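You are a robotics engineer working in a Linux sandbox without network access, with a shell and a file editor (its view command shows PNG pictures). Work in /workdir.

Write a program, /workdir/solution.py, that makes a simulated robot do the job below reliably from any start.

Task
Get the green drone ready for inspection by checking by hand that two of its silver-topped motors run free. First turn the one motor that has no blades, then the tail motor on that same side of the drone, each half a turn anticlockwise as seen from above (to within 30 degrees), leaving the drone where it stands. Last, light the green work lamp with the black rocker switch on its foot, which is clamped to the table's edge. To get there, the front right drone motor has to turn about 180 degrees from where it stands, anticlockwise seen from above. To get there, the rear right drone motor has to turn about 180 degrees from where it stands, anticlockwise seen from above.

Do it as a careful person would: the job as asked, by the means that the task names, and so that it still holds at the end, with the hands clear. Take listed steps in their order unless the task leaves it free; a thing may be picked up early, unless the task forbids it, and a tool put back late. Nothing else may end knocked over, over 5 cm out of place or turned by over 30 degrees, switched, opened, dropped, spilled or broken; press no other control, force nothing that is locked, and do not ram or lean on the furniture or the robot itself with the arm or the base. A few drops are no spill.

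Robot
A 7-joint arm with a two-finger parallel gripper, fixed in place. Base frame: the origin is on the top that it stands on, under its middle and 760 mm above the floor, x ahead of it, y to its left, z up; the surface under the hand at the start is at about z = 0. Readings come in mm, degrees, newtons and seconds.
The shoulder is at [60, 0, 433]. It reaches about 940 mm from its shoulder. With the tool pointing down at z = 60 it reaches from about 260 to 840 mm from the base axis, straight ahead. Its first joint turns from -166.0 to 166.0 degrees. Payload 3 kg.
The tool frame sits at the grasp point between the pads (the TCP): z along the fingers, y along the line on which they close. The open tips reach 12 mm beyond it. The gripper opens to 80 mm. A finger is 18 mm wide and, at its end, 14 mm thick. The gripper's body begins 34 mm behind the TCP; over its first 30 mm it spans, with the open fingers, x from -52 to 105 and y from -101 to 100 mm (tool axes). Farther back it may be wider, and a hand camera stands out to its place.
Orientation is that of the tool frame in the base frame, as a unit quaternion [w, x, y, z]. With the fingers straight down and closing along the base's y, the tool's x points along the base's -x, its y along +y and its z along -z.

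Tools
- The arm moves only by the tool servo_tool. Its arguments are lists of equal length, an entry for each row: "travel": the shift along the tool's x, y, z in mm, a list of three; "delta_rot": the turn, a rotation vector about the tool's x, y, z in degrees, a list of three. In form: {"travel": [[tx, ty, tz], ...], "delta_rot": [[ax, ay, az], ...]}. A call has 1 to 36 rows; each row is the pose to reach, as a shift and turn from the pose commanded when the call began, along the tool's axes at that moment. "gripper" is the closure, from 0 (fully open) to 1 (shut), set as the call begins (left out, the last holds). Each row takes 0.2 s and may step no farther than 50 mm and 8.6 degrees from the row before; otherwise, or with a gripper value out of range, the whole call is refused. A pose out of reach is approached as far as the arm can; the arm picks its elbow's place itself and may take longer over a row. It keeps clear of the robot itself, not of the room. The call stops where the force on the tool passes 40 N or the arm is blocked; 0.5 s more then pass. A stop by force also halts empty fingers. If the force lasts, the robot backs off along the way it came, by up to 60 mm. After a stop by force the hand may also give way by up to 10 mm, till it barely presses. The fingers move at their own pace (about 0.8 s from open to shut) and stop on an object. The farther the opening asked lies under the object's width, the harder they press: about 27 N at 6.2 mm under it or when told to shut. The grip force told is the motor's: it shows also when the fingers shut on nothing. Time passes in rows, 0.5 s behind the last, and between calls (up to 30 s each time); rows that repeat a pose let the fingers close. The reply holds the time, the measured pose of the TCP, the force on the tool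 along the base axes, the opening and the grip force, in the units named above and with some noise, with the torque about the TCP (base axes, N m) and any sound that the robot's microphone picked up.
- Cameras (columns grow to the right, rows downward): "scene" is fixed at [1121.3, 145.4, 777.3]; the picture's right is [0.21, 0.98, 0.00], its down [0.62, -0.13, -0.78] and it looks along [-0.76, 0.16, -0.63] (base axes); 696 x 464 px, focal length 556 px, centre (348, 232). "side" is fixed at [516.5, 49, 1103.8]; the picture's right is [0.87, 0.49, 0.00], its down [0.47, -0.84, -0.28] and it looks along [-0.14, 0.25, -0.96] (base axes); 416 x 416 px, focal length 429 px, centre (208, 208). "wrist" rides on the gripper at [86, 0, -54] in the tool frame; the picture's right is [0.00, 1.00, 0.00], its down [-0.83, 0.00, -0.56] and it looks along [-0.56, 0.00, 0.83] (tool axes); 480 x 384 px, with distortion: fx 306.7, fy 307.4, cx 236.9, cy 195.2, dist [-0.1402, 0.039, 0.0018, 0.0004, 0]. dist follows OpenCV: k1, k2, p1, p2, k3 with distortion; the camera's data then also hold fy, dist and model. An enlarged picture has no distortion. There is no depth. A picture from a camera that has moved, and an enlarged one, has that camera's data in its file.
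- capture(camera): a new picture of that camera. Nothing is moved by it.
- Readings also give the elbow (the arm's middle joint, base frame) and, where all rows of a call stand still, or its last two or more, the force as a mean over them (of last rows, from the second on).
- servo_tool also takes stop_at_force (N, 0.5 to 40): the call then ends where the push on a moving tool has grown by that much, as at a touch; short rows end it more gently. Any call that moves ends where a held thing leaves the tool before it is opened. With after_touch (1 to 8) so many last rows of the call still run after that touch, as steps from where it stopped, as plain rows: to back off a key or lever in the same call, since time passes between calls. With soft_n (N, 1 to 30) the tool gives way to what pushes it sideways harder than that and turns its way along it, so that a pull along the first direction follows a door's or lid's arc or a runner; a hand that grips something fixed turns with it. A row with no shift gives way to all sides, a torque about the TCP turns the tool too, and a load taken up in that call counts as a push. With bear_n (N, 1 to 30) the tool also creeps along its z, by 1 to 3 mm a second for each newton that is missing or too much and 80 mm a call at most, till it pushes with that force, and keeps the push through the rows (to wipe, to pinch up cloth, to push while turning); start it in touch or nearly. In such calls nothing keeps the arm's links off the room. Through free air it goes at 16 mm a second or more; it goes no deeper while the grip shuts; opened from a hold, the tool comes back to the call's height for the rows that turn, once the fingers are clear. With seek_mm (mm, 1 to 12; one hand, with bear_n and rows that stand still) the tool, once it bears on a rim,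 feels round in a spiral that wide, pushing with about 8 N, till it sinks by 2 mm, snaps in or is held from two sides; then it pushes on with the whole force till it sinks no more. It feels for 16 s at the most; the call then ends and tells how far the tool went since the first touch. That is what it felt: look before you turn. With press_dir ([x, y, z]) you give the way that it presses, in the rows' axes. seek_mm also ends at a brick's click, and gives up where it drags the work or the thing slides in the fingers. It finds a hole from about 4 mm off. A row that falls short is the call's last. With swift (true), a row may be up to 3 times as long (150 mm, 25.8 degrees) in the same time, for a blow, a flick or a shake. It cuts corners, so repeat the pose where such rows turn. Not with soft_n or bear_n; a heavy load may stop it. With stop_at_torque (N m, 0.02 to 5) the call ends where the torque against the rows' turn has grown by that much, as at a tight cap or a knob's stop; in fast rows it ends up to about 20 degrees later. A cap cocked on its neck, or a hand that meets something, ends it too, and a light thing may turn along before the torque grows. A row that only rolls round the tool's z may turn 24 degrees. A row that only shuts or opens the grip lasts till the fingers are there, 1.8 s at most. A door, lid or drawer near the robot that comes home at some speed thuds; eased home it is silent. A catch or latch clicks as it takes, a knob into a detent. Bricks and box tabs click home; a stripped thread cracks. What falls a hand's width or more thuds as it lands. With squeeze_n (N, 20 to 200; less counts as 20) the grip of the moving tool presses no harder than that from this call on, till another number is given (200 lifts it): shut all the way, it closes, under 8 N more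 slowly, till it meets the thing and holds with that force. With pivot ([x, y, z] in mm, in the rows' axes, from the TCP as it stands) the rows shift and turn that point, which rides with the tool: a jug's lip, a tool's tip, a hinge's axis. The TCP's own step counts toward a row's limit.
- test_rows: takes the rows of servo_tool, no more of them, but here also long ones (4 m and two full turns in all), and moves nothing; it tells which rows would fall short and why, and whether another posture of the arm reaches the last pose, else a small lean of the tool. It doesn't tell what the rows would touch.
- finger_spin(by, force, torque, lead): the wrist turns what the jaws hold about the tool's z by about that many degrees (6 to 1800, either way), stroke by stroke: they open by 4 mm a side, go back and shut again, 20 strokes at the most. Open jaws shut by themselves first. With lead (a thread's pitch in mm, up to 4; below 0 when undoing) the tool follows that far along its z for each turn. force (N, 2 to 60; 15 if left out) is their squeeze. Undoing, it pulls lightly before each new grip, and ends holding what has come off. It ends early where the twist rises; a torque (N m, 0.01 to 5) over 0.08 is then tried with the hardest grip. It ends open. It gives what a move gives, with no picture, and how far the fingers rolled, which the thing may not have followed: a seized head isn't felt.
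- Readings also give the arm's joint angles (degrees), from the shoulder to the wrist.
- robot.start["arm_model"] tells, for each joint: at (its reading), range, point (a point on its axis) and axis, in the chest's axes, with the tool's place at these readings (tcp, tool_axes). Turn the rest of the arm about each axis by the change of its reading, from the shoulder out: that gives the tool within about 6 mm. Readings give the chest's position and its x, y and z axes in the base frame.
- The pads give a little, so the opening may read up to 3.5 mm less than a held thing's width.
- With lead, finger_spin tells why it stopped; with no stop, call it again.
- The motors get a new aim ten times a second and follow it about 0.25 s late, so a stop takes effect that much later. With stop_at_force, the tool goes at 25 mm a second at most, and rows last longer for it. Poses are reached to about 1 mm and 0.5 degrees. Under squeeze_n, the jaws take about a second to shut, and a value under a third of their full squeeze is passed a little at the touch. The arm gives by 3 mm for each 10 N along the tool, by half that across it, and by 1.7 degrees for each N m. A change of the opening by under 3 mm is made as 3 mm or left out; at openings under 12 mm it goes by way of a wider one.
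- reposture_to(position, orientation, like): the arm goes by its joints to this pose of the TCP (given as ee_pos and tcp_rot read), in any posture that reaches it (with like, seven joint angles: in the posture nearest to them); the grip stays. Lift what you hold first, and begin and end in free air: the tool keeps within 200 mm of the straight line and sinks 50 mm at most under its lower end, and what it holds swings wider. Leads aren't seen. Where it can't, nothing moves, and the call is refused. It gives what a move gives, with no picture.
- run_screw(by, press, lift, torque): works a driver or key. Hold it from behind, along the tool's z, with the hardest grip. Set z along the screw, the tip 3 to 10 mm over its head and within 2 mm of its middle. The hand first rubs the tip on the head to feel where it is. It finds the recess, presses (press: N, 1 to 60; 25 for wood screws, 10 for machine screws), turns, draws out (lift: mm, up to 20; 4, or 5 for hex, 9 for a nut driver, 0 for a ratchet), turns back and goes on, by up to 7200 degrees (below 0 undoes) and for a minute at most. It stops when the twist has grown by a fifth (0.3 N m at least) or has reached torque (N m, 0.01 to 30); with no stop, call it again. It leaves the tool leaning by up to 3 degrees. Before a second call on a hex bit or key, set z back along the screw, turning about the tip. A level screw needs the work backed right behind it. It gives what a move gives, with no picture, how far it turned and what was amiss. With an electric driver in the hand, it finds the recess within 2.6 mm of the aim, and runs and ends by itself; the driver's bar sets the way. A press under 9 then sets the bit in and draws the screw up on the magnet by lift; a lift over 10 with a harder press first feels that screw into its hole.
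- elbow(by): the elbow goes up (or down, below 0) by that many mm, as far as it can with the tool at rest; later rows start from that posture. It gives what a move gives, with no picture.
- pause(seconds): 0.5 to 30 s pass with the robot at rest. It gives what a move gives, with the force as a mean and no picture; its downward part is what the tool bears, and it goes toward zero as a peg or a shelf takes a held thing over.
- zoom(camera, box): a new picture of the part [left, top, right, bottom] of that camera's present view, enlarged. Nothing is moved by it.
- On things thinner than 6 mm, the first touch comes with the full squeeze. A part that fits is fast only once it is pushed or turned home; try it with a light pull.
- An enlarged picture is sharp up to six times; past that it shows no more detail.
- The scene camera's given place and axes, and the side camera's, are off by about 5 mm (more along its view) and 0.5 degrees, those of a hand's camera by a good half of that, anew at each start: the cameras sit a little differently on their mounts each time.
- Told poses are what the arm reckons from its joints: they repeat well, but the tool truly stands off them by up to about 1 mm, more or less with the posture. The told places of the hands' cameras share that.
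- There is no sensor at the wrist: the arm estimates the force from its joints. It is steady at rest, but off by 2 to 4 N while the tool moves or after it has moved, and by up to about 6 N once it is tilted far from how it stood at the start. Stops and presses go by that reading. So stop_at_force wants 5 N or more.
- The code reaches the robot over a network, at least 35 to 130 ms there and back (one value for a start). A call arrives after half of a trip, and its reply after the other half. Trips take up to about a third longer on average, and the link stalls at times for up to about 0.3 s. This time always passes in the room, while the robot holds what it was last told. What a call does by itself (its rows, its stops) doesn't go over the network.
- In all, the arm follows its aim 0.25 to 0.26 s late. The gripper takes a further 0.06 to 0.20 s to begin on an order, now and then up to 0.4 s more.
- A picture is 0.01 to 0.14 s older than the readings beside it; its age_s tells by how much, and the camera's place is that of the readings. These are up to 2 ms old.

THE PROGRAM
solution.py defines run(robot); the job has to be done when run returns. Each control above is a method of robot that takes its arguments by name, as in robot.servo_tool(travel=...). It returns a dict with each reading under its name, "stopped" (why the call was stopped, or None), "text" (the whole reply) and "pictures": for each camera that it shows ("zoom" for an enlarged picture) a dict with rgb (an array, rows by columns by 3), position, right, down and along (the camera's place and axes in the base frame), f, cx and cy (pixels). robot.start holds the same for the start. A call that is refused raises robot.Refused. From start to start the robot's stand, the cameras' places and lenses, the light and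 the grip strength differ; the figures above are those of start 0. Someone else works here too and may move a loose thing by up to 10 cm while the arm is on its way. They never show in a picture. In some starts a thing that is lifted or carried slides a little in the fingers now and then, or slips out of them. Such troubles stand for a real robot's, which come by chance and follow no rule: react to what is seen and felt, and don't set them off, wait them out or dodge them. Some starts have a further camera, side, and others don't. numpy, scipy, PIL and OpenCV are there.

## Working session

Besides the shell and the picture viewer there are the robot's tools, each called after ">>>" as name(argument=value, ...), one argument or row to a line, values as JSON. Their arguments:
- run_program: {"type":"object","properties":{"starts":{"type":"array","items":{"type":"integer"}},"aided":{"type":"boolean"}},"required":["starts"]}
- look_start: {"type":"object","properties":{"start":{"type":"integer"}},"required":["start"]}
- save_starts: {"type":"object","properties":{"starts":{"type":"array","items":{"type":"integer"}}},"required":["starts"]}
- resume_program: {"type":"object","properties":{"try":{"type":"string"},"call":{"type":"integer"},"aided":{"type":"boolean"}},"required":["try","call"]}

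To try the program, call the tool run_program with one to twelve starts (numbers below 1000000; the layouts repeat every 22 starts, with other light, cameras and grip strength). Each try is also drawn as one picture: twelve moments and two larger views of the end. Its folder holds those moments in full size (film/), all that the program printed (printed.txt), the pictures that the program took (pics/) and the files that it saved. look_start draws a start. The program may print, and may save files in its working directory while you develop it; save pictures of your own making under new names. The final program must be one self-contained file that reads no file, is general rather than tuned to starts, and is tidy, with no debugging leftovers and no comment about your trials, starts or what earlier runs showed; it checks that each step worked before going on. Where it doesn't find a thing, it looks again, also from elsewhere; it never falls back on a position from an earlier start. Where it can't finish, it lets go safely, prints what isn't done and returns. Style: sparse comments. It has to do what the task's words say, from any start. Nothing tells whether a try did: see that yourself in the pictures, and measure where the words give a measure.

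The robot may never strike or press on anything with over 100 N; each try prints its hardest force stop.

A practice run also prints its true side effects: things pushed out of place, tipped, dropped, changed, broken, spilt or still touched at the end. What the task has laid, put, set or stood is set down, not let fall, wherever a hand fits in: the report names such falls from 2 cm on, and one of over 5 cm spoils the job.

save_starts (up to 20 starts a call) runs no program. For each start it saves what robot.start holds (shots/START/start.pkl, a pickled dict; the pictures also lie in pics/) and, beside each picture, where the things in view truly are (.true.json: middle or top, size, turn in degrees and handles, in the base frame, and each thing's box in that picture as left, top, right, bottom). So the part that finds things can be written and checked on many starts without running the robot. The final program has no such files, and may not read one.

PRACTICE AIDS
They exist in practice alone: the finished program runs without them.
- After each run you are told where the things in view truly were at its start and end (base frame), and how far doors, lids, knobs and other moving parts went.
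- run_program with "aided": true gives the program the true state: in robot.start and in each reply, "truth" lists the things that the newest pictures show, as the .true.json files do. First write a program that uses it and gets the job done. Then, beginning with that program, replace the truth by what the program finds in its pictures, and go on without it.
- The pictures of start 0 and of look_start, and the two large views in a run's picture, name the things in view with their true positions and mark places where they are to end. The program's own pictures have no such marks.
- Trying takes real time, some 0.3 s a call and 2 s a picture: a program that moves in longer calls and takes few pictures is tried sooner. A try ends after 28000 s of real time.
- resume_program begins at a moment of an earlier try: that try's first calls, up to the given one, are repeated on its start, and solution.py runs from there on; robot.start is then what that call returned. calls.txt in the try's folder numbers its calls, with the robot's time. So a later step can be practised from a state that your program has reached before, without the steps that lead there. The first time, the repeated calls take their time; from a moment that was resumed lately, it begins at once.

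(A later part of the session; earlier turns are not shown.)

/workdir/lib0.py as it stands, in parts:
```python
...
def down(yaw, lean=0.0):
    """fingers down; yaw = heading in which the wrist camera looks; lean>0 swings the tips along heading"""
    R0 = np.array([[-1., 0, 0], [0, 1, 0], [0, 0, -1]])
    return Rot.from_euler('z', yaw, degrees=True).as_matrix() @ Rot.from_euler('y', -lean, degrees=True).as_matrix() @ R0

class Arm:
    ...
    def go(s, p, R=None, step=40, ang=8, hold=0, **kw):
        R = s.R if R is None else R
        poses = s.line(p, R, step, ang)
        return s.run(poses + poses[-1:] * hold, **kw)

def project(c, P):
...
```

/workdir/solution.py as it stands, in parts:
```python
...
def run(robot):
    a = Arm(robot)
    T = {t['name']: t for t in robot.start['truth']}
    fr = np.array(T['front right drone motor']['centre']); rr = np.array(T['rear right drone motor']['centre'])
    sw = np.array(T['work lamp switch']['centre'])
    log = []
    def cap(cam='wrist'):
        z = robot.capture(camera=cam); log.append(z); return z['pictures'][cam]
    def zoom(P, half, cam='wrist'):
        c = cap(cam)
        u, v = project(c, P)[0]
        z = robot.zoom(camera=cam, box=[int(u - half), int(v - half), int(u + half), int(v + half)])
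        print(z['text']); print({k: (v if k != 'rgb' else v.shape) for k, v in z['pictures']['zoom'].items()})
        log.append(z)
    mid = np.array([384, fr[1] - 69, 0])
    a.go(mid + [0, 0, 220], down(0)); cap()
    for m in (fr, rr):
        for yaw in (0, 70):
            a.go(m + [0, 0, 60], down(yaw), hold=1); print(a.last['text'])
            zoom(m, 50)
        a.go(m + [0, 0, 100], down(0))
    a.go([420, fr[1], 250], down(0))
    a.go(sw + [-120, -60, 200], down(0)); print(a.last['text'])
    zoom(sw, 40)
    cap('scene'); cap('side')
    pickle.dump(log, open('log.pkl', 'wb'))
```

View /workdir/v/m.png

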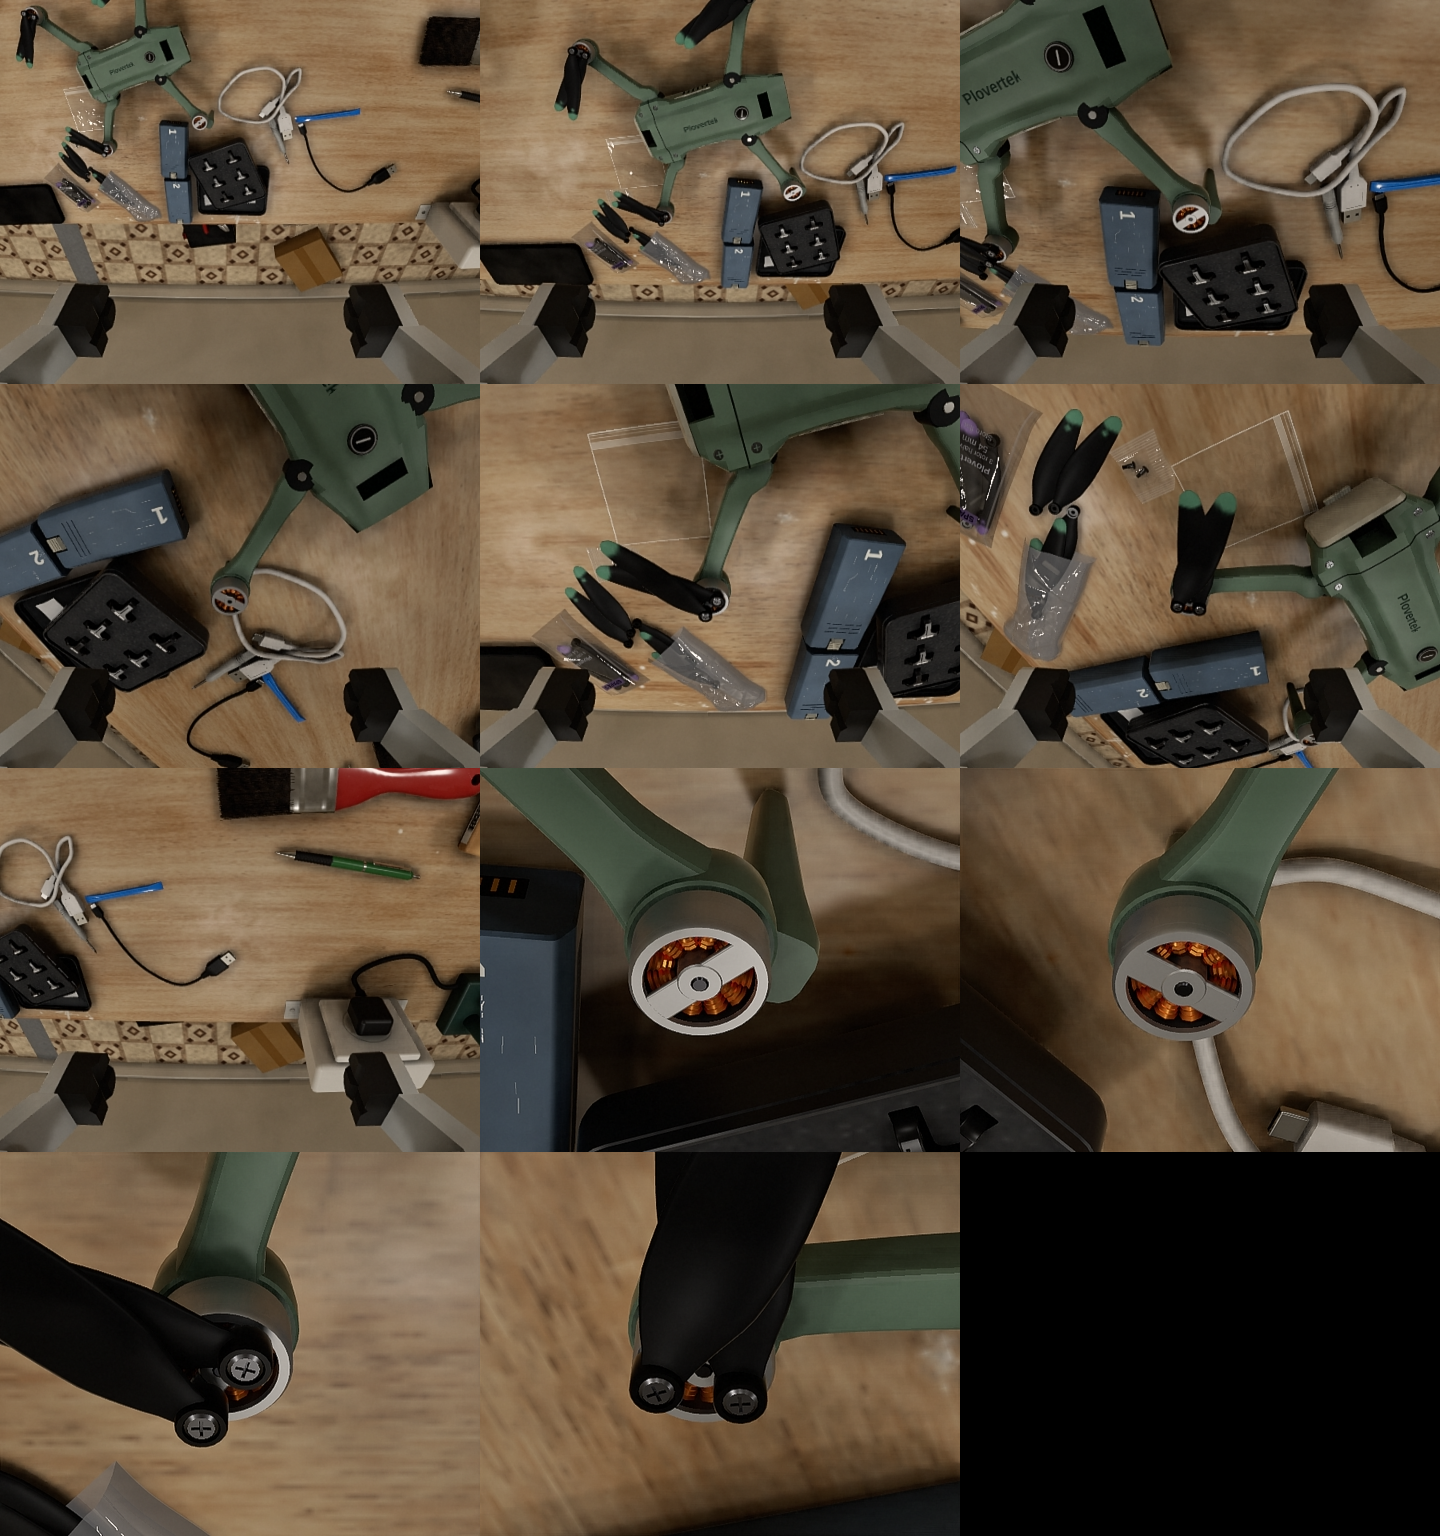

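```bash
cd /workdir; cat > data.py <<'E'
import pickle,json,glob,numpy as np
def load(s):
    d=pickle.load(open(f'/workdir/shots/{s}/start.pkl','rb'))
    T={}
    for f in glob.glob(f'/workdir/shots/{s}/pics/*.true.json'):
        for t in json.load(open(f))['things']: T[t['name']]=t
    return d,T
E
cat > carve.py <<'E'
from data import *; from lib0 import *
import cv2
views=[]
for s in range(40):
    d,T=load(s); dy=T['work lamp switch']['centre'][1]-660
    for cam in ('scene','side'):
        c=dict(d['pictures'][cam]); c['position']=c['position']-[0,dy,0]
        im=c['rgb'].astype(float); r,g,b=im[...,0],im[...,1],im[...,2]
        m=((g>=r*0.98)&(im.sum(-1)<260))|(im.sum(-1)<70)
        views.append((c,m))
xs=np.arange(100,800,8);ys=np.arange(50,950,8);zs=np.arange(120,1000,8)
G=np.stack(np.meshgrid(xs,ys,zs,indexing='ij'),-1).reshape(-1,3).astype(float)
n=np.zeros(len(G));h=np.zeros(len(G))
for c,m in views:
    m=cv2.dilate(m.astype(np.uint8),np.ones((5,5)))
    uv=np.round(project(c,G)).astype(int); ok=(uv[:,0]>=0)&(uv[:,1]>=0)&(uv[:,0]<m.shape[1])&(uv[:,1]<m.shape[0])&((G-c['position'])@c['along']>50)
    n+=ok; h[ok]+=m[uv[ok,1],uv[ok,0]]
S=np.where(n>=12,h/np.maximum(n,1),0).reshape(len(xs),len(ys),len(zs))
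np.save('S.npy',S)
for k in range(0,len(zs),2):
    i,j=np.nonzero(S[:,:,k]>0.8)
    if len(i): 
        lab=cv2.connectedComponents((S[:,:,k]>0.8).astype(np.uint8))[1]
        print(zs[k],[ (int(xs[np.nonzero(lab==l)[0]].min()),int(xs[np.nonzero(lab==l)[0]].max()),int(ys[np.nonzero(lab==l)[1]].min()),int(ys[np.nonzero(lab==l)[1]].max())) for l in range(1,lab.max()+1)])
E
python3 carve.py; python3 -c "
from data import *
for s in range(40):
    d,T=load(s); print(s,d['pictures']['side']['position'],d['pictures']['side']['f'],d['elbow'],d['joint angles'])" | head -22
```

```text
120 [(100, 148, 50, 226), (100, 204, 546, 730), (572, 572, 114, 114), (588, 612, 658, 690)]
136 [(100, 140, 138, 226), (100, 204, 546, 714), (196, 212, 570, 570), (588, 604, 658, 690)]
152 [(100, 140, 162, 218), (100, 204, 538, 698), (148, 148, 698, 698), (204, 204, 570, 578), (580, 604, 658, 690)]
168 [(100, 124, 178, 202), (100, 188, 538, 690), (580, 604, 658, 690)]
184 [(100, 100, 194, 194), (108, 180, 570, 666), (580, 604, 658, 690)]
200 [(148, 148, 586, 586), (164, 164, 578, 578), (164, 172, 602, 650), (180, 180, 570, 570), (180, 180, 594, 594), (572, 596, 658, 690)]
216 [(572, 596, 658, 690)]
232 [(572, 596, 666, 690)]
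248 [(572, 588, 666, 690)]
264 [(564, 588, 666, 690)]
280 [(564, 588, 674, 690)]
296 [(564, 580, 674, 698)]
312 [(556, 580, 674, 698)]
328 [(556, 580, 674, 698)]
344 [(556, 580, 682, 698)]
360 [(548, 572, 682, 698)]
376 [(548, 572, 674, 698)]
392 [(548, 572, 682, 706)]
408 [(548, 564, 690, 706)]
424 [(540, 564, 682, 706)]
440 [(540, 564, 690, 714)]
456 [(532, 564, 682, 714)]
472 [(532, 564, 666, 706)]
488 [(524, 556, 658, 682)]
504 [(508, 548, 642, 666)]
520 [(500, 532, 618, 642)]
536 [(492, 524, 594, 626)]
552 [(476, 516, 578, 610)]
568 [(468, 508, 554, 594)]
584 [(268, 292, 306, 330), (452, 492, 530, 562)]
600 [(260, 292, 274, 322), (292, 292, 314, 314), (444, 484, 514, 546)]
616 [(260, 324, 274, 330), (308, 308, 282, 282), (324, 324, 266, 266), (436, 468, 490, 522)]
632 [(260, 348, 250, 346), (428, 460, 474, 506)]
648 [(260, 356, 234, 346), (412, 452, 450, 482)]
664 [(276, 380, 226, 346), (404, 444, 434, 466)]
680 [(268, 388, 218, 346), (388, 436, 410, 442)]
696 [(276, 396, 218, 354), (380, 428, 386, 426)]
712 [(276, 404, 218, 346), (372, 420, 362, 410)]
728 [(284, 412, 210, 386)]
744 [(292, 404, 218, 370)]
760 [(292, 404, 218, 354)]
776 [(300, 404, 226, 330)]
792 [(308, 404, 234, 306)]
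808 [(316, 404, 234, 306)]
824 [(332, 404, 234, 282), (404, 404, 258, 258), (420, 420, 290, 290)]
840 [(356, 388, 250, 282), (404, 412, 258, 274)]
856 [(356, 356, 266, 266), (372, 388, 250, 266), (404, 412, 250, 258)]
872 [(372, 372, 266, 266), (460, 460, 426, 426)]
904 [(396, 396, 250, 250), (468, 468, 418, 418)]
920 [(404, 404, 298, 298)]
0 [ 516.5   49.  1103.8] 429.0 [35.0, -4.9, 759.0] [18.9, -19.1, 2.4, 158.1, 1.2, 41.0, 20.3]
1 [ 557.3  231.5 1460.8] 536.6 [86.2, 20.1, 757.8] [31.5, -8.9, 2.2, 148.1, 0.5, 40.8, 33.4]
2 [ 486.6   88.  1118.5] 415.2 [52.0, -12.1, 758.9] [68.0, -17.1, 1.9, 146.7, 0.7, 50.4, 69.4]
3 [ 864.9   59.6 1380.6] 459.4 [129.0, 56.9, 747.0] [39.8, 1.2, 0.0, 132.3, 0.0, 46.4, 39.8]
4 [ 583.4  273.9 1097. ] 421.7 [107.9, -25.0, 754.9] [21.9, -6.5, -30.1, 150.8, -5.6, 34.8, -3.4]
5 [ 141.2  141.  1090.2] 391.8 [107.0, -45.9, 753.1] [38.7, -7.6, -52.6, 146.9, -9.7, 38.2, -6.0]
6 [-201.   544.1  848.8] 332.4 [50.8, 1.0, 760.0] [18.0, -16.1, 2.6, 146.8, 0.9, 49.3, 20.0]
7 [ 543.6  357.7 1091.1] 373.5 [96.0, 26.0, 757.0] [30.4, -6.9, 3.0, 148.8, 0.6, 38.1, 32.9]
8 [ 556.4   29.2 1096.2] 375.9 [90.0, 23.0, 757.0] [30.8, -8.0, 3.1, 148.4, 0.6, 39.6, 33.3]
9 [ 222.7  550.3 1067.9] 364.4 [90.1, -41.9, 756.1] [25.6, -10.1, -38.2, 145.5, -9.1, 42.5, -5.7]
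10 [  55.4  322.9 1045.3] 327.1 [61.0, -2.8, 760.0] [0.5, -14.4, -2.3, 141.6, -0.7, 52.7, -1.3]
11 [ 497.6  233.2 1475.1] 472.6 [-28.9, -20.9, 746.1] [16.2, -30.9, 3.1, 156.7, 2.0, 54.2, 17.7]
12 [ 573.  -229.3 1376. ] 571.5 [87.7, 14.1, 758.0] [18.0, -9.1, 3.0, 142.1, 0.7, 47.0, 20.5]
13 [ 735.2    9.8 1414.4] 470.1 [15.0, -7.0, 756.1] [10.9, -22.7, 0.9, 152.5, 0.4, 50.2, 11.5]
14 [ 406.7  281.3 1126.7] 340.8 [93.2, 34.1, 756.1] [40.1, -6.3, 2.9, 133.0, 0.4, 53.3, 42.7]
15 [ 473.5  166.6 1127.5] 416.2 [58.0, -20.2, 759.0] [1.8, -14.7, -13.7, 147.5, -4.8, 46.7, -8.3]
16 [ 655.2  336.9 1068.6] 446.0 [80.0, -27.9, 758.1] [10.4, -11.1, -21.9, 142.0, -5.4, 48.3, -7.5]
17 [ 529.1    9.3 1096.3] 408.0 [69.1, 27.0, 758.1] [61.1, -9.6, 3.6, 143.3, 0.9, 46.4, 64.1]
18 [ 576.1  303.2 1463.2] 571.5 [58.0, 0.9, 760.0] [26.0, -14.9, 1.7, 151.9, 0.6, 43.1, 27.1]
19 [ 384.9  156.8 1147.6] 324.9 [54.9, 17.8, 759.0] [75.7, -11.7, 6.4, 138.9, 1.7, 52.8, 81.0]
20 [ 614.5   99.7 1095.6] 329.7 [89.1, 72.0, 749.9] [67.6, -0.8, 0.9, 130.4, 0.0, 50.4, 68.5]
21 [ 714.8   21.  1050.3] 503.6 [79.9, -47.1, 755.8] [23.0, -11.7, -38.3, 148.1, -11.0, 41.6, -6.3]/workdir/carve.py:16: RuntimeWarning: invalid value encountered in cast
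  uv=np.round(project(c,G)).astype(int); ok=(uv[:,0]>=0)&(uv[:,1]>=0)&(uv[:,0]<m.shape[1])&(uv[:,1]<m.shape[0])&((G-c['position'])@c['along']>50)
```

```bash
cd /workdir; cat > ov.py <<'E'
from data import *; from lib0 import *
import cv2,sys
from PIL import Image
def ring(c,r,n=40):
    t=np.linspace(0,2*np.pi,n); return np.array(c)+r*np.stack([np.cos(t),np.sin(t),0*t],1)
cx,cy,z0,r0=[float(x) for x in sys.argv[1:5]]
ims=[]
for s in [6,0,1,2,3,9,10,12,13,19,20,21]:
    d,T=load(s); dy=T['work lamp switch']['centre'][1]-660
    c=dict(d['pictures']['side']); c['position']=c['position']-[0,dy,0]
    im=c['rgb'].copy()
    for P in (ring([cx,cy,z0],r0),ring([cx,cy,z0+110],20),np.array([[600,665,40],[548,700,465],[360,300,790]])):
        cv2.polylines(im,[np.round(project(c,P)*16).astype(np.int32)],False,(255,255,0),1,cv2.LINE_AA,4)
    ims.append(im)
Image.fromarray(np.vstack([np.hstack(ims[i:i+4]) for i in range(0,12,4)])).save('v/o.png')
E
python3 ov.py 340 280 690 65
```

```text
(no output)
```

View /workdir/v/o.png

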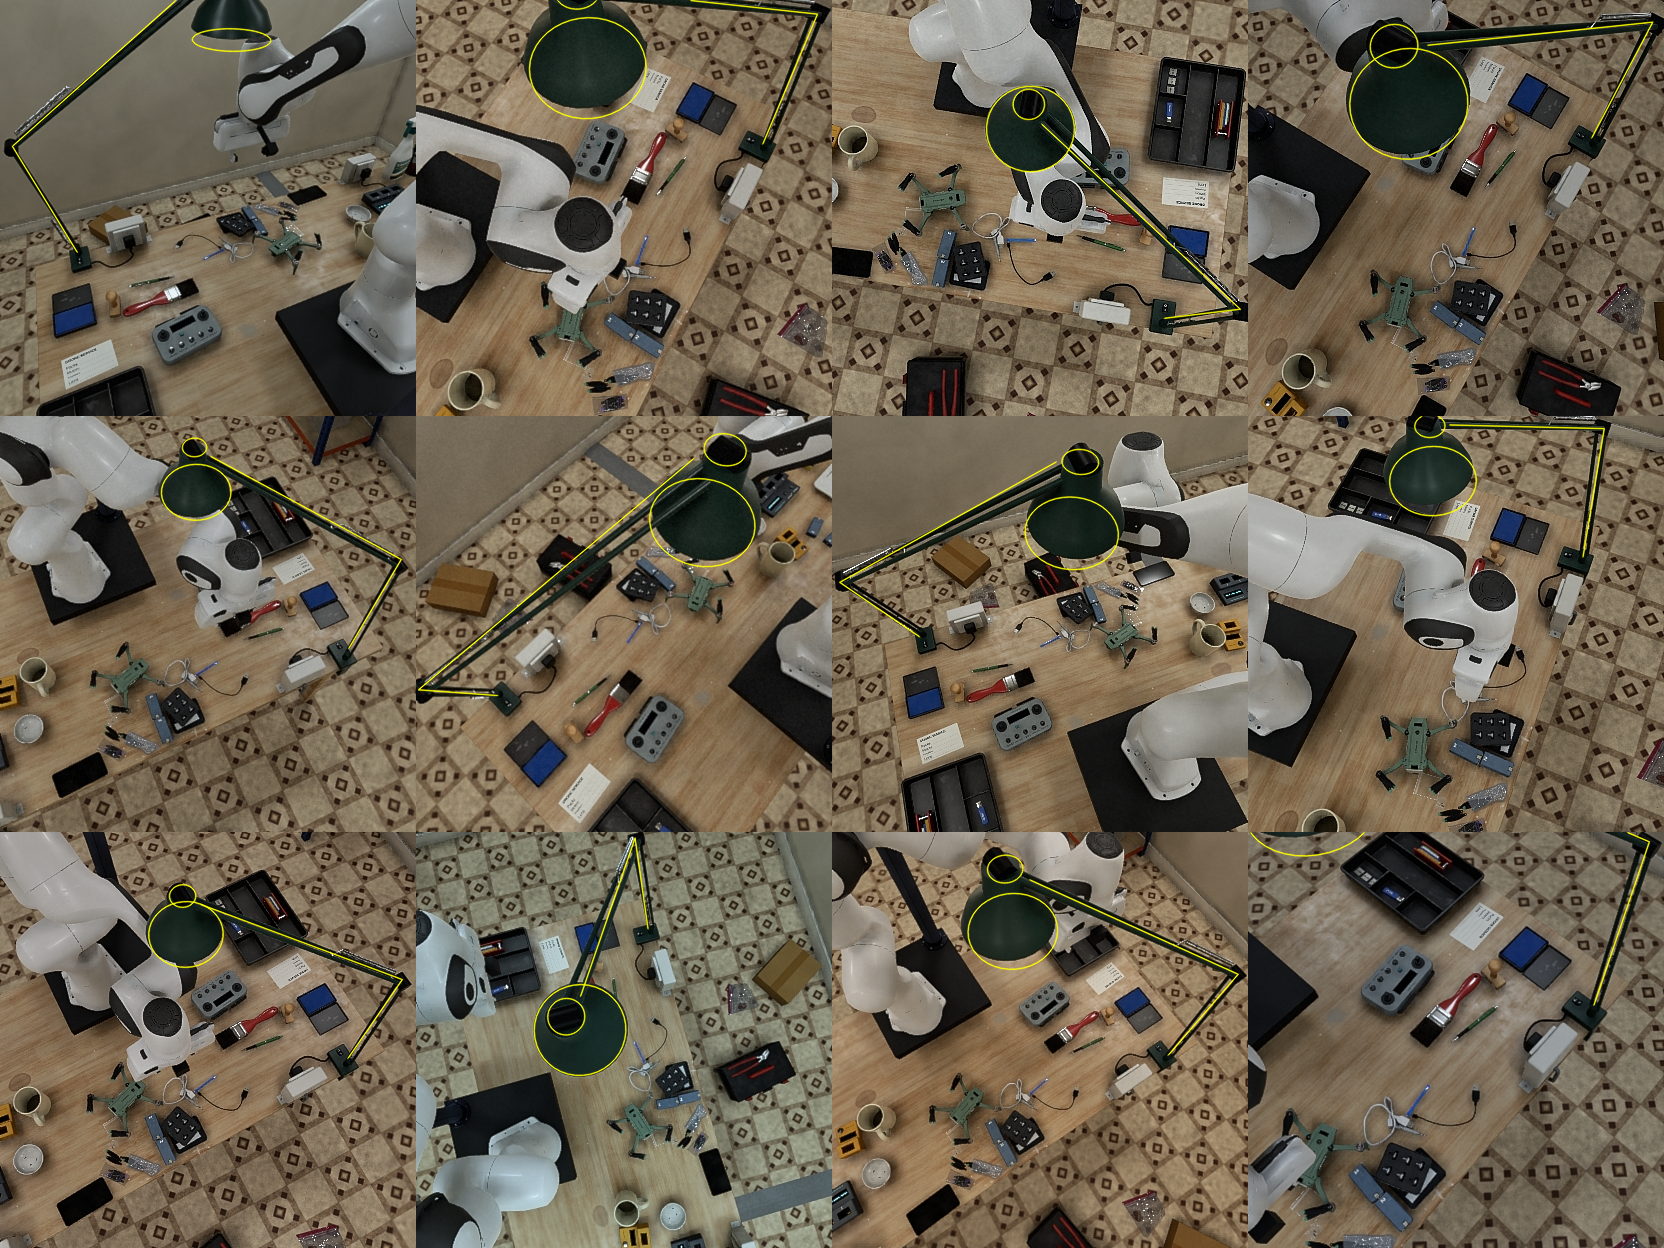

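```bash
cd /workdir; grep -E "ee_pos|tcp_rot|joint angles|elbow|joints allow" runs/004_start0/printed.txt | head -30
cat > kin.py <<'E'
import numpy as np
from scipy.spatial.transform import Rotation as Rot

def axis_turn(a, deg):
    t = np.radians(deg)
    K = np.array([[0, -a[2], a[1]], [a[2], 0, -a[0]], [-a[1], a[0], 0]])
    return np.eye(3) + np.sin(t) * K + (1 - np.cos(t)) * K @ K

class Kin:
    def __init__(s, start):
        m = start['arm_model']
        C = np.array(start['chest axes']).T; o = np.array(start['chest position'])
        s.at = np.array(m['at']); s.lo, s.hi = np.array(m['range']).T
        s.pts = np.array(m['point']) @ C.T + o
        s.ax = np.array(m['axis']) @ C.T; s.ax /= np.linalg.norm(s.ax, axis=1)[:, None]
        s.tcp = C @ m['tcp'] + o; s.R = Rot.from_matrix(C @ np.array(m['tool_axes']).T).as_matrix()
    def fk(s, q):
        R, t = np.eye(3), np.zeros(3); P = []; A = []
        for p, a, d in zip(s.pts, s.ax, np.array(q) - s.at):
            P.append(R @ p + t); A.append(R @ a)
            Q = axis_turn(a, d); t = t + R @ (p - Q @ p); R = R @ Q
        return R @ s.tcp + t, R @ s.R, np.array(P), np.array(A)
    def balls(s, q):
        p, R, P, A = s.fk(q)
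        bend = P[4] + A[4] * ((P[3] - P[4]) @ A[4])
        B = []
        def seg(a, b, r, n):
            for t in np.linspace(0, 1, n): B.append([*(a + (b - a) * t), r])
        seg(P[1], P[2], 62, 5)
        seg(P[3] - 55 * A[3], P[3] + 55 * A[3], 62, 3)
        seg(bend + 50 * A[4], P[4], 62, 8)
        seg(P[4] - 130 * A[4] + 75 * A[5], P[4] + 75 * A[5], 48, 3)
        seg(P[4] - 130 * A[4] - 75 * A[5], P[4] - 75 * A[5], 48, 3)
        seg(p - 110 * R[:, 2], p - 260 * R[:, 2], 52, 4)
        return np.array(B)
    def swivel(s, q):
        _, _, P, _ = s.fk(q)
        u = P[4] - P[1]; u /= np.linalg.norm(u)
        right = np.cross(u, [0, 0, 1.]); right /= np.linalg.norm(right); up = np.cross(right, u)
        e = P[3] - P[1]
        return np.degrees(np.arctan2(e @ right, e @ up))
    def ik(s, p, R, sw, q0):
        from scipy.optimize import least_squares
        def f(q):
            a, B, _, _ = s.fk(q)
            return np.r_[a - p, 5 * Rot.from_matrix(B @ R.T).as_rotvec(degrees=True), 0.2 * (s.swivel(q) - sw), 0.002 * (q - q0)]
        r = least_squares(f, np.clip(q0, s.lo + 3.1, s.hi - 3.1), bounds=(s.lo + 3, s.hi - 3))
        return r.x, np.linalg.norm(r.fun[:6])

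def shade_gap(B, dy):
    d = np.hypot(B[:, 0] - 340, B[:, 1] - 280 - dy)
    g = []
    for z, r in ((697, 70), (730, 62), (760, 48), (790, 30), (830, 25)):
        g.append(np.hypot(np.maximum(d - r, 0), B[:, 2] - z) - B[:, 3])
    return np.min(g)

def zone_gap(B, r0=255, z0=690):
    d = np.hypot(B[:, 0] - 60, B[:, 1])
    a, b = r0 - d, z0 - B[:, 2]
    return np.min(np.where((a > 0) & (b > 0), np.hypot(a, b), np.maximum(a, b)) - B[:, 3])
E
cat > t1.py <<'E'
from data import *; from lib0 import *; from kin import *
np.set_printoptions(precision=1,suppress=True,linewidth=200)
d,T=load(0); K=Kin(d)
q=[24.2, 15.9, 19.5, 132.2, -10.1, 33.9, 51.9]
p,R,P,A=K.fk(q); print(p,P,shade_gap(K.balls(q),0))
for s in range(40):
    d,T=load(s); dy=T['work lamp switch']['centre'][1]-660
    B=K.balls(d['joint angles']); print(s,dy,round(shade_gap(B,dy)),round(zone_gap(B)),round(K.swivel(d['joint angles'])),end=' | ')
print()
for name,p,R in [('look',[384,0,220],down(0)),('look',[330,0,220],down(0)),('fr',[445,48,58],down(0)),('frup',[445,48,118],down(0)),('rr',[482,-70,44],down(0)),('near',[340,0,44],down(0)),('mid',[450,350,180],down(40,20)),('sw',[570,660,40],down(40,30)),('sw',[570,560,40],down(40,30)),('swup',[520,510,120],down(40,30)),('sw15',[570,660,40],down(40,15)),('sw20',[570,660,40],down(20,20))]:
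    q=np.array([np.degrees(np.arctan2(p[1],p[0]-60)),10,0,140,0,30,0])
    for sw in (0,15,30,45,60,75):
        q,e=K.ik(np.array(p),R,sw,q); B=K.balls(q)
        if sw!=15: print(name,p,sw,q,round(e,1),'zone',round(zone_gap(B)),'shade',[round(shade_gap(B,dy)) for dy in (0,-50,-100)])
E
python3 t1.py
```

```text
ee_pos: [444.6, 98.1, 107.5]
tcp_rot: [-0.001, 0.0, 1.0, 0.0]
joint angles: [16.4, 23.0, -1.0, 152.9, 4.9, 4.2, 10.7]
elbow: [252.0, 55.0, 692.0]
joints allow a turn about the tool's z of: [150.0, -270.0]
ee_pos: [445.0, 98.3, 107.5]
tcp_rot: [0.0, -0.574, 0.819, -0.002]
joint angles: [4.1, 23.4, 4.8, 151.9, -24.7, 5.0, -36.9]
elbow: [259.9, 21.1, 690.0]
joints allow a turn about the tool's z of: [220.0, -200.0]
ee_pos: [482.0, -20.0, 93.9]
tcp_rot: [0.0, -0.002, 1.0, 0.001]
joint angles: [-2.7, 27.3, 0.1, 147.6, 0.6, 5.1, -3.4]
elbow: [278.0, -10.1, 675.9]
joints allow a turn about the tool's z of: [170.0, -260.0]
ee_pos: [481.9, -19.9, 93.7]
tcp_rot: [-0.001, -0.574, 0.819, -0.002]
joint angles: [-14.8, 27.9, 6.3, 146.3, -28.6, 6.7, -50.8]
elbow: [276.2, -48.0, 673.9]
joints allow a turn about the tool's z of: [240.0, -190.0]
ee_pos: [434.7, 365.3, 230.1]
tcp_rot: [-0.003, 0.003, 1.0, -0.007]
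joint angles: [24.2, 15.9, 19.5, 132.2, -10.1, 33.9, 51.9]
elbow: [195.9, 91.0, 716.0]
joints allow a turn about the tool's z of: [70.0, -290.0]
ee_pos: [434.7, 365.3, 230.1]
tcp_rot: [-0.003, 0.003, 1.0, -0.007]
joint angles: [24.2, 15.9, 19.5, 132.2, -10.1, 33.9, 51.9]
elbow: [195.9, 91.0, 716.0]
joints allow a turn about the tool's z of: [70.0, -290.0]
[435.1 365.  230.7] [[ 59.9   0.1 433.2]
 [ 59.9   0.1 433.2]
 [138.9  35.6 737.1]
 [195.8  91.3 715.8]
 [381.2 298.9 438.8]
 [381.2 298.9 438.8]
 [435.6 366.4 330.7]] -10.956330621901365
0 0.0 84 22 -1 | 1 -100.0 -10 -21 0 | 2 -50.0 27 -25 -1 | 3 0.0 -12 -58 0 | 4 -100.0 83 -9 3 | 5 -50.0 145 -21 6 | 6 0.0 41 -25 -1 | 7 -100.0 -8 -18 0 | 8 -50.0 17 -20 0 | 9 0.0 177 -30 6 | 10 -100.0 6 -46 1 | 11 -50.0 26 -4 -2 | 12 0.0 25 -36 0 | 13 -100.0 13 -1 0 | 14 -50.0 -43 -59 0 | 15 0.0 157 -21 4 | 16 -100.0 65 -32 4 | 17 -50.0 15 -32 -1 | 18 -50.0 36 -3 0 | 19 -50.0 61 -51 -1 | 20 -50.0 7 -63 0 | 21 -50.0 144 -21 7 | 22 0.0 36 -41 0 | 23 -100.0 -20 -31 0 | 24 -50.0 56 -40 0 | 25 0.0 79 -51 0 | 26 -100.0 18 -46 0 | 27 -50.0 80 14 0 | 28 0.0 5 -53 0 | 29 -100.0 128 -16 8 | 30 -50.0 123 -12 4 | 31 0.0 93 -10 0 | 32 -100.0 75 -52 0 | 33 -50.0 37 0 -1 | 34 0.0 55 -49 0 | 35 -100.0 -7 -22 0 | 36 -50.0 43 -15 0 | 37 0.0 55 -14 0 | 38 -100.0 8 -28 0 | 39 -50.0 62 -20 0 | 
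look [384, 0, 220] 0 [ -0.  -10.1   0.  169.9   0.   20.2  -0. ] 0.0 zone 47 shade [165, 136, 95]
look [384, 0, 220] 30 [ 65.1 -30.5 -79.9 165.2 -58.5  35.9  39.7] 0.0 zone -21 shade [252, 220, 194]
look [384, 0, 220] 45 [ 69.  -45.1 -85.8 163.6 -70.6  48.6  46.9] 0.0 zone -26 shade [252, 220, 194]
look [384, 0, 220] 60 [ 70.3 -60.  -88.4 162.7 -78.8  62.   50.6] 0.0 zone -13 shade [252, 220, 194]
look [384, 0, 220] 75 [ 70.7 -74.9 -90.  162.3 -85.3  75.7  52.3] 0.0 zone 60 shade [252, 220, 194]
look [330, 0, 220] 0 [-59.  -53.3  82.5 171.   75.5  55.5 -47.8] 7.7 zone -30 shade [122, 118, 119]
look [330, 0, 220] 30 [-58.5 -48.5  81.  171.   72.8  51.2 -46.6] 9.2 zone -22 shade [110, 104, 104]
look [330, 0, 220] 45 [-58.3 -46.6  80.3 171.   71.6  49.5 -46. ] 9.9 zone -26 shade [106, 98, 98]
look [330, 0, 220] 60 [-58.1 -44.9  79.7 171.   70.5  48.  -45.5] 10.5 zone -27 shade [103, 94, 93]
look [330, 0, 220] 75 [-57.9 -43.4  79.1 171.   69.4  46.6 -45. ] 11.2 zone -27 shade [100, 90, 89]
fr [445, 48, 58] 0 [  7.1  33.    0.  150.5   0.1  -3.5   7. ] 0.0 zone -25 shade [76, 32, -5]
fr [445, 48, 58] 30 [ 11.2  33.4   2.6 148.8  31.9  -2.6 -18.5] 0.4 zone -24 shade [60, 19, -12]
fr [445, 48, 58] 45 [ 11.1  33.4   2.7 148.8  32.1  -2.7 -18.7] 0.6 zone -24 shade [61, 19, -12]
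fr [445, 48, 58] 60 [ 11.   33.5   2.8 148.8  32.3  -2.7 -19. ] 0.8 zone -24 shade [61, 19, -12]
fr [445, 48, 58] 75 [ 10.9  33.5   2.9 148.7  32.6  -2.8 -19.2] 1.0 zone -24 shade [61, 19, -12]
frup [445, 48, 118] 0 [  7.2  20.3  -0.  155.1   0.1   4.6   7. ] 0.0 zone -30 shade [94, 51, 12]
frup [445, 48, 118] 30 [-59.2  37.7  51.2 147.4 -77.8  29.2  61.3] 0.0 zone -28 shade [281, 232, 184]
frup [445, 48, 118] 45 [-71.   50.3  61.3 146.8 -86.6  42.6  63.7] 0.0 zone -14 shade [317, 296, 261]
frup [445, 48, 118] 60 [-78.8  63.8  67.2 146.8 -93.4  55.9  63.7] 0.0 zone 38 shade [317, 296, 282]
frup [445, 48, 118] 75 [-84.5  77.6  70.7 147.2 -99.6  69.2  62.3] 0.0 zone 103 shade [317, 296, 282]
rr [482, -70, 44] 0 [-10.3  37.2   0.  142.7  -4.5   0.1  -5.9] 0.0 zone -7 shade [150, 103, 58]
rr [482, -70, 44] 30 [-60.2  49.3  36.7 134.  -84.2  27.1  49.2] 0.0 zone -9 shade [342, 294, 246]
rr [482, -70, 44] 45 [-73.3  59.2  48.2 133.9 -92.5  39.9  49.7] 0.0 zone 33 shade [357, 331, 302]
rr [482, -70, 44] 60 [-83.2  70.6  56.2 134.3 -99.3  52.6  48.3] 0.0 zone 90 shade [357, 332, 310]
rr [482, -70, 44] 75 [ -91.    82.9   61.6  134.9 -105.8   65.1   45.6] 0.0 zone 147 shade [357, 332, 310]
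near [340, 0, 44] 0 [  0.   36.3  -0.  164.8  -0.  -21.2  -0. ] 0.0 zone -11 shade [105, 60, 20]
near [340, 0, 44] 30 [-28.   44.7  34.3 158.6  54.5 -29.2 -52.9] 0.0 zone -16 shade [193, 145, 98]
near [340, 0, 44] 45 [-29.4  45.6  35.6 158.2  56.2 -30.  -55.1] 0.2 zone -16 shade [199, 152, 105]
near [340, 0, 44] 60 [-29.6  45.6  35.7 158.1  56.4 -30.  -55.4] 0.5 zone -16 shade [200, 152, 106]
near [340, 0, 44] 75 [-29.7  45.7  35.9 158.   56.7 -30.  -55.7] 0.7 zone -16 shade [201, 153, 106]
mid [450, 350, 180] 0 [ 46.9  22.2  -0.8 142.7  21.1  -5.2 -15.1] 0.0 zone -40 shade [-14, -30, -29]
mid [450, 350, 180] 30 [ 47.4  22.3  -0.4 142.3  26.2  -5.  -19.4] 0.4 zone -40 shade [-14, -29, -27]
mid [450, 350, 180] 45 [ 47.3  22.3  -0.2 142.3  26.5  -5.1 -19.7] 0.6 zone -40 shade [-14, -29, -27]
mid [450, 350, 180] 60 [ 47.2  22.3  -0.  142.3  26.8  -5.1 -20. ] 0.8 zone -40 shade [-14, -29, -27]
mid [450, 350, 180] 75 [ 47.   22.3   0.1 142.3  27.1  -5.1 -20.3] 1.0 zone -40 shade [-15, -29, -27]
sw [570, 660, 40] 0 [ 51.9  83.9  -0.   49.5 -19.3  18.1  28.7] 0.0 zone 161 shade [170, 169, 172]
sw [570, 660, 40] 30 [ 38.1  88.6  27.9  45.1 -61.7  26.8  43.2] 0.0 zone 187 shade [195, 194, 194]
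sw [570, 660, 40] 45 [ 33.2  92.5  41.6  44.  -77.8  31.8  45.3] 0.0 zone 206 shade [218, 216, 213]
sw [570, 660, 40] 60 [ 30.   96.   52.1  43.8 -89.3  35.8  45.9] 0.1 zone 220 shade [240, 234, 228]
sw [570, 660, 40] 75 [ 29.6  96.   52.5  44.2 -90.   36.   46.1] 0.7 zone 220 shade [240, 234, 228]
sw [570, 560, 40] 0 [ 43.5  68.5  -0.   79.8 -44.2   2.5  47.2] 0.0 zone 79 shade [89, 86, 86]
sw [570, 560, 40] 30 [ 22.1  74.7  29.   74.9 -87.1  19.4  64.5] 0.0 zone 111 shade [142, 124, 118]
sw [570, 560, 40] 45 [ 13.9  80.3  42.1  75.1 -99.   27.7  63.8] 0.0 zone 142 shade [176, 166, 152]
sw [570, 560, 40] 60 [   7.1   87.6   54.    76.  -109.2   35.9   61.2] 0.0 zone 182 shade [203, 194, 193]
sw [570, 560, 40] 75 [   1.8   96.    64.6   77.1 -118.4   43.7   57.4] 0.0 zone 214 shade [240, 226, 221]
swup [520, 510, 120] 0 [ 58.7  49.2  -5.3 107.6  35.7  -7.  -20.3] 0.1 zone -9 shade [56, 43, 43]
swup [520, 510, 120] 30 [ 58.6  49.2  -5.  107.5  36.7  -7.1 -21.3] 0.6 zone -9 shade [56, 43, 42]
swup [520, 510, 120] 45 [ 58.4  49.3  -4.8 107.5  37.   -7.1 -21.7] 0.9 zone -9 shade [55, 42, 42]
swup [520, 510, 120] 60 [ 58.3  49.3  -4.6 107.5  37.4  -7.2 -22.1] 1.2 zone -9 shade [55, 42, 42]
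swup [520, 510, 120] 75 [ 58.2  49.3  -4.5 107.4  37.7  -7.2 -22.6] 1.5 zone -9 shade [55, 42, 41]
sw15 [570, 660, 40] 0 [53.9 92.7 -3.9 26.9  0.2 45.1 14.5] 8.9 zone 207 shade [218, 218, 221]
sw15 [570, 660, 40] 30 [53.9 92.8 -3.7 26.8 -0.  45.2 14.5] 8.9 zone 207 shade [218, 218, 222]
sw15 [570, 660, 40] 45 [53.9 92.8 -3.7 26.8 -0.  45.2 14.5] 8.9 zone 207 shade [218, 218, 222]
sw15 [570, 660, 40] 60 [53.9 92.8 -3.7 26.8 -0.  45.2 14.5] 8.9 zone 207 shade [218, 218, 222]
sw15 [570, 660, 40] 75 [53.9 92.8 -3.7 26.8 -0.  45.2 14.5] 8.9 zone 207 shade [218, 218, 222]
sw20 [570, 660, 40] 0 [ 57.6  93.6 -12.7  26.8  -0.   43.5  40.2] 5.7 zone 210 shade [225, 226, 229]
sw20 [570, 660, 40] 30 [ 57.6  93.6 -12.7  26.8  -0.   43.5  40.2] 5.7 zone 211 shade [225, 226, 229]
sw20 [570, 660, 40] 45 [ 57.6  93.7 -12.7  26.8  -0.   43.5  40.2] 5.7 zone 211 shade [225, 226, 229]
sw20 [570, 660, 40] 60 [ 57.6  93.7 -12.7  26.8  -0.   43.5  40.2] 5.7 zone 211 shade [225, 226, 229]
sw20 [570, 660, 40] 75 [ 57.6  93.7 -12.7  26.8  -0.   43.5  40.2] 5.7 zone 211 shade [225, 226, 229]
```

```bash
cd /workdir; cat > ex2.py <<'E'
def mq(R):
    x,y,z,w = Rot.from_matrix(R).as_quat(); return [w,x,y,z]
def run(robot):
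    np.set_printoptions(precision=1,suppress=True,linewidth=200)
    a = Arm(robot); K = Kin(robot.start)
    T = {t['name']: t for t in robot.start['truth']}
    fr = np.array(T['front right drone motor']['centre']); rr = np.array(T['rear right drone motor']['centre'])
    sw = np.array(T['work lamp switch']['centre']); dy = sw[1]-660
    def rep(tag):
        l=a.last; q=l['joint angles']; B=K.balls(q)
        print(tag, l['time_s'], l['ee_pos'], l['tcp_rot'], q, 'sw', round(K.swivel(q)), 'gap', round(shade_gap(B,dy)), l['wrist_force'], l['opening'], l['stopped'])
    def cap(cam='wrist'):
        z = robot.capture(camera=cam); return z['pictures'][cam]
    def zoom(P, half, cam='wrist', c=None):
        c = c or cap(cam)
        u, v = project(c, P)[0]; h,w=c['rgb'].shape[:2]
        u=np.clip(u,half,w-half); v=np.clip(v,half,h-half)
        z = robot.zoom(camera=cam, box=[int(u - half), int(v - half), int(u + half), int(v + half)])
    def repo(p,R,s):
        q0=np.array(a.last['joint angles']); az=np.degrees(np.arctan2(p[1],p[0]-60))
        seed=q0 if abs(K.swivel(q0))>30 else np.array([az-80,65,67,147,-93,55,60.])
        q,e=K.ik(np.array(p,float),R,s,seed)
        path=[q0+(q-q0)*t for t in np.linspace(0,1,15)]
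        print('plan',q,e,'gaps',[round(shade_gap(K.balls(x),dy)) for x in path],'z',[round(K.fk(x)[0][2]) for x in path])
        a.last=robot.reposture_to(position=list(map(float,p)),orientation=mq(R),like=q.tolist()); a.p,a.R=np.array(p,float),R
        rep('repo'); print(a.last['text'])
    zoom(a.p+[0,0,60],90,'scene',robot.start['pictures']['scene'])
    zoom(sw+[20,0,50],60,'scene',robot.start['pictures']['scene'])
    u=a.p[:2]-[60,0]; u/=np.linalg.norm(u)
    a.go([*([60,0]+335*u),235]); rep('hub')
    a.go([395,0,235]); rep('hub2')
    repo([400,0,220],down(0),65)
    cap('scene')
    a.go(fr+[0,0,60],gripper=0.6); rep('fr')
    for k in range(4):
        a.go(a.p,down(45*(k+1)),ang=15); rep('roll')
    zoom(a.p+[0,0,60],90,'scene')
    for k in range(4):
        a.go(a.p,down(180-45*(k+1)),ang=15); rep('roll')
    a.go(fr+[0,0,160]); rep('up')
    repo(sw+[-120,-170,190],down(45,10),60)
    zoom(sw,40); cap('scene')
    a.go(sw+[-70,-70,110],down(45,20),gripper=1); rep('near')
    zoom(sw,50);zoom(sw+[-30,-30,60],90,'scene')
    a.go(sw+[-90,-20,110],down(10,25)); rep('near')
    zoom(sw,50);zoom(sw+[-30,-30,60],90,'scene');zoom(sw+[-30,-30,60],60,'side')
E
cat lib0.py kin.py ex2.py > solution.py
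```

```text
(no output)
```

>>> run_program(
  starts=[0],
  aided=true,
)

```text
start 0: the program ran to its end; ended at 26 s after 34 calls; force stops 0; side effects: none; picture: runs/005_start0/film.png
truly, at the start (base frame, mm): front right drone motor middle [445.0, 98.0, 48.0], turned to 0.0 degrees (shut 0.0, open 360.0); rear right drone motor middle [482.0, -20.0, 34.0], turned to 0.0 degrees (shut 0.0, open 360.0); work lamp switch middle [570.0, 660.0, 28.0], turned to -0.0 degrees (shut 0.0, open 20.0); front right drone arm middle [437.0, 93.0, 35.0], turned to 90.0 degrees (shut 0.0, open 90.0); drone power button middle [377.0, 51.0, 44.0], slid to -0.0 (shut 0.0, open 2.0); plain right-hand front propeller middle [307.0, 34.0, 54.0], turned to -0.0 degrees (shut 0.0, open 360.0); plain right-hand front propeller middle [303.0, 34.0, 56.0], turned to -0.0 degrees (shut 0.0, open 360.0); front left drone motor middle [293.0, 50.0, 48.0], turned to -0.0 degrees (shut 0.0, open 360.0); lens filter middle [498.0, 132.0, 23.0], turned 21.0 degrees; green drone middle [384.0, 29.0, 22.0], turned 108.0 degrees; white usb lead middle [426.0, 171.0, 7.0]; front left drone arm middle [304.0, 50.0, 35.0], turned to 90.0 degrees (shut 0.0, open 90.0); lens filter middle [510.0, 102.0, 22.0], turned 21.0 degrees; small white plug middle [444.0, 178.0, 3.0], turned -41.0 degrees; lens filter middle [524.0, 142.0, 20.0], turned 21.0 degrees; white usb plug middle [463.0, 199.0, 4.0], turned 15.0 degrees
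truly, at the end (base frame, mm): front right drone motor middle [445.0, 98.0, 48.0], turned to 0.0 degrees (shut 0.0, open 360.0); rear right drone motor middle [482.0, -20.0, 34.0], turned to 0.0 degrees (shut 0.0, open 360.0); work lamp switch middle [570.0, 660.0, 28.0], turned to -0.0 degrees (shut 0.0, open 20.0); rubber stamp middle [380.0, 590.0, 39.0], turned -10.0 degrees; ink pad middle [420.0, 700.0, 8.0], turned -90.0 degrees; green work lamp cord middle [548.0, 552.0, 6.0]; green work lamp plug middle [573.0, 500.0, 58.0], turned -90.0 degrees; pen middle [425.0, 470.0, 5.0], turned -98.0 degrees; dusting brush middle [355.0, 460.0, 8.0], turned -87.0 degrees; service card middle [250.0, 680.0, 0.0], turned -86.0 degrees; throttle stick middle [231.0, 490.0, 50.0], turned to -0.0 degrees (shut 0.0, open 25.0); black usb plug middle [539.0, 342.0, 4.0], turned 130.0 degrees; drone remote middle [225.0, 431.0, 16.0], turned -83.0 degrees; remote's MOTORS button middle [190.0, 454.0, 33.0], slid to -0.0 (shut 0.0, open 2.0); yaw stick middle [245.0, 375.0, 50.0], turned to -0.0 degrees (shut 0.0, open 25.0); remote's LEVEL button middle [193.0, 427.0, 33.0], slid to -0.0 (shut 0.0, open 2.0)
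truly, parts that move: front right drone motor turns from 0 (shut) to 360 (open) degrees: 0 at the start, 0 to 0 on the way, 0 at the end; rear right drone motor turns from 0 (shut) to 360 (open) degrees: 0 at the start, 0 to 0 on the way, 0 at the end; work lamp switch turns from 0 (shut) to 20 (open) degrees: -0 at the start, -0 to -0 on the way, -0 at the end; front right drone arm turns from 0 (shut) to 90 (open) degrees: 90 at the start, 90 to 90 on the way, 90 at the end; drone power button slides from 0 (shut) to 2 (open) mm: -0 at the start, -0 to -0 on the way, -0 at the end; plain right-hand front propeller turns from 0 (shut) to 360 (open) degrees: -0 at the start, -0 to -0 on the way, -0 at the end; plain right-hand front propeller turns from 0 (shut) to 360 (open) degrees: -0 at the start, -0 to -0 on the way, -0 at the end; front left drone motor turns from 0 (shut) to 360 (open) degrees: -0 at the start, -0 to -0 on the way, -0 at the end
0]]
fr 8.4 [444.6, 98.5, 107.4] [0.0, 0.001, 1.0, 0.0] [-71.1, 68.6, 66.7, 144.7, -96.0, 59.2, 70.8] sw 64 gap 305 [-0.5, -0.3, 1.0] 31.6 None
roll 9.8 [445.5, 97.9, 108.0] [0.0, -0.383, 0.924, 0.001] [-70.5, 67.1, 66.2, 144.6, -95.1, 57.7, 25.6] sw 63 gap 306 [-0.8, -0.2, -0.5] 31.6 None
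roll 10.9 [445.2, 97.9, 107.7] [0.001, 0.708, -0.706, -0.001] [-69.7, 65.6, 65.7, 144.5, -94.3, 56.5, -19.4] sw 61 gap 306 [0.3, 0.3, 0.6] 31.6 None
roll 12.3 [445.3, 97.9, 107.9] [0.002, 0.925, -0.38, -0.001] [-69.0, 64.2, 65.3, 144.5, -93.7, 55.2, -64.3] sw 59 gap 306 [0.6, 0.3, 0.4] 31.6 None
roll 13.5 [445.2, 98.1, 107.7] [0.001, 1.0, 0.004, 0.001] [-68.5, 63.3, 64.9, 144.5, -93.5, 54.2, -109.2] sw 58 gap 306 [0.2, 0.4, 0.8] 31.6 None
roll 14.8 [445.3, 98.1, 107.8] [0.001, 0.923, -0.384, -0.001] [-68.9, 64.3, 65.3, 144.5, -93.8, 55.3, -63.8] sw 60 gap 305 [0.3, -0.6, 0.1] 31.6 None
roll 15.9 [445.4, 97.9, 108.4] [-0.001, -0.705, 0.709, 0.001] [-69.7, 65.5, 65.8, 144.5, -94.1, 56.4, -19.0] sw 61 gap 306 [-0.5, -0.8, 0.5] 31.6 None
roll 17.1 [445.4, 98.0, 108.4] [0.0, -0.38, 0.925, 0.001] [-70.5, 66.9, 66.2, 144.6, -95.0, 57.6, 25.9] sw 62 gap 306 [0.7, -0.4, 0.5] 31.6 None
roll 18.4 [445.1, 98.0, 108.1] [0.001, 0.001, 1.0, 0.001] [-71.2, 68.5, 66.7, 144.7, -96.1, 59.1, 70.8] sw 64 gap 306 [-0.3, -0.2, 0.6] 31.6 None
up 19.6 [444.7, 97.5, 208.4] [0.002, 0.0, 1.0, 0.0] [-80.9, 63.8, 84.6, 149.7, -80.7, 64.8, 65.6] sw 63 gap 216 [0.0, -0.3, 0.1] 31.6 None
plan [-12.2  65.   72.7 111.9 -79.8  59.3  50.6] 9.843119048740102e-05 gaps [216, 210, 204, 199, 194, 190, 187, 185, 184, 184, 185, 180, 169, 157, 142] z [209, 209, 209, 210, 210, 210, 211, 211, 212, 212, 213, 214, 215, 216, 218]
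repo 22.3 [450.1, 490.8, 217.9] [0.08, -0.38, 0.921, 0.032] [-12.8, 67.4, 74.3, 111.6, -81.7, 61.7, 51.2] sw 63 gap 152 [0.2, -0.9, 0.1] 31.6 None
time_s: 22.3
ee_pos: [450.1, 490.8, 217.9]
tcp_rot: [0.08, -0.38, 0.921, 0.032]
wrist_force: [0.2, -0.9, 0.1]
ft_torque: [0.13, -0.05, -0.11]
opening: 31.6
grip_force: 0.1
joint angles: [-12.8, 67.4, 74.3, 111.6, -81.7, 61.7, 51.2]
elbow: [370.0, 11.0, 534.1]
chest position: [-0.1, 0.2, 433.2]
chest axes: [[1.0, 0.0002, 0.0], [-0.0002, 1.0, 0.0], [0.0, 0.0, 1.0]]
near 23.9 [499.6, 589.9, 138.1] [0.157, -0.378, 0.91, 0.065] [4.8, 79.5, 64.9, 88.1, -94.3, 52.3, 51.5] sw 65 gap 149 [-0.6, -0.8, -0.4] 0.0 None
near 25.7 [479.4, 640.1, 138.0] [0.215, -0.083, 0.973, 0.018] [20.1, 78.4, 61.8, 76.9, -98.2, 64.3, 92.0] sw 61 gap 130 [0.1, -0.5, -0.1] 0.0 None
```

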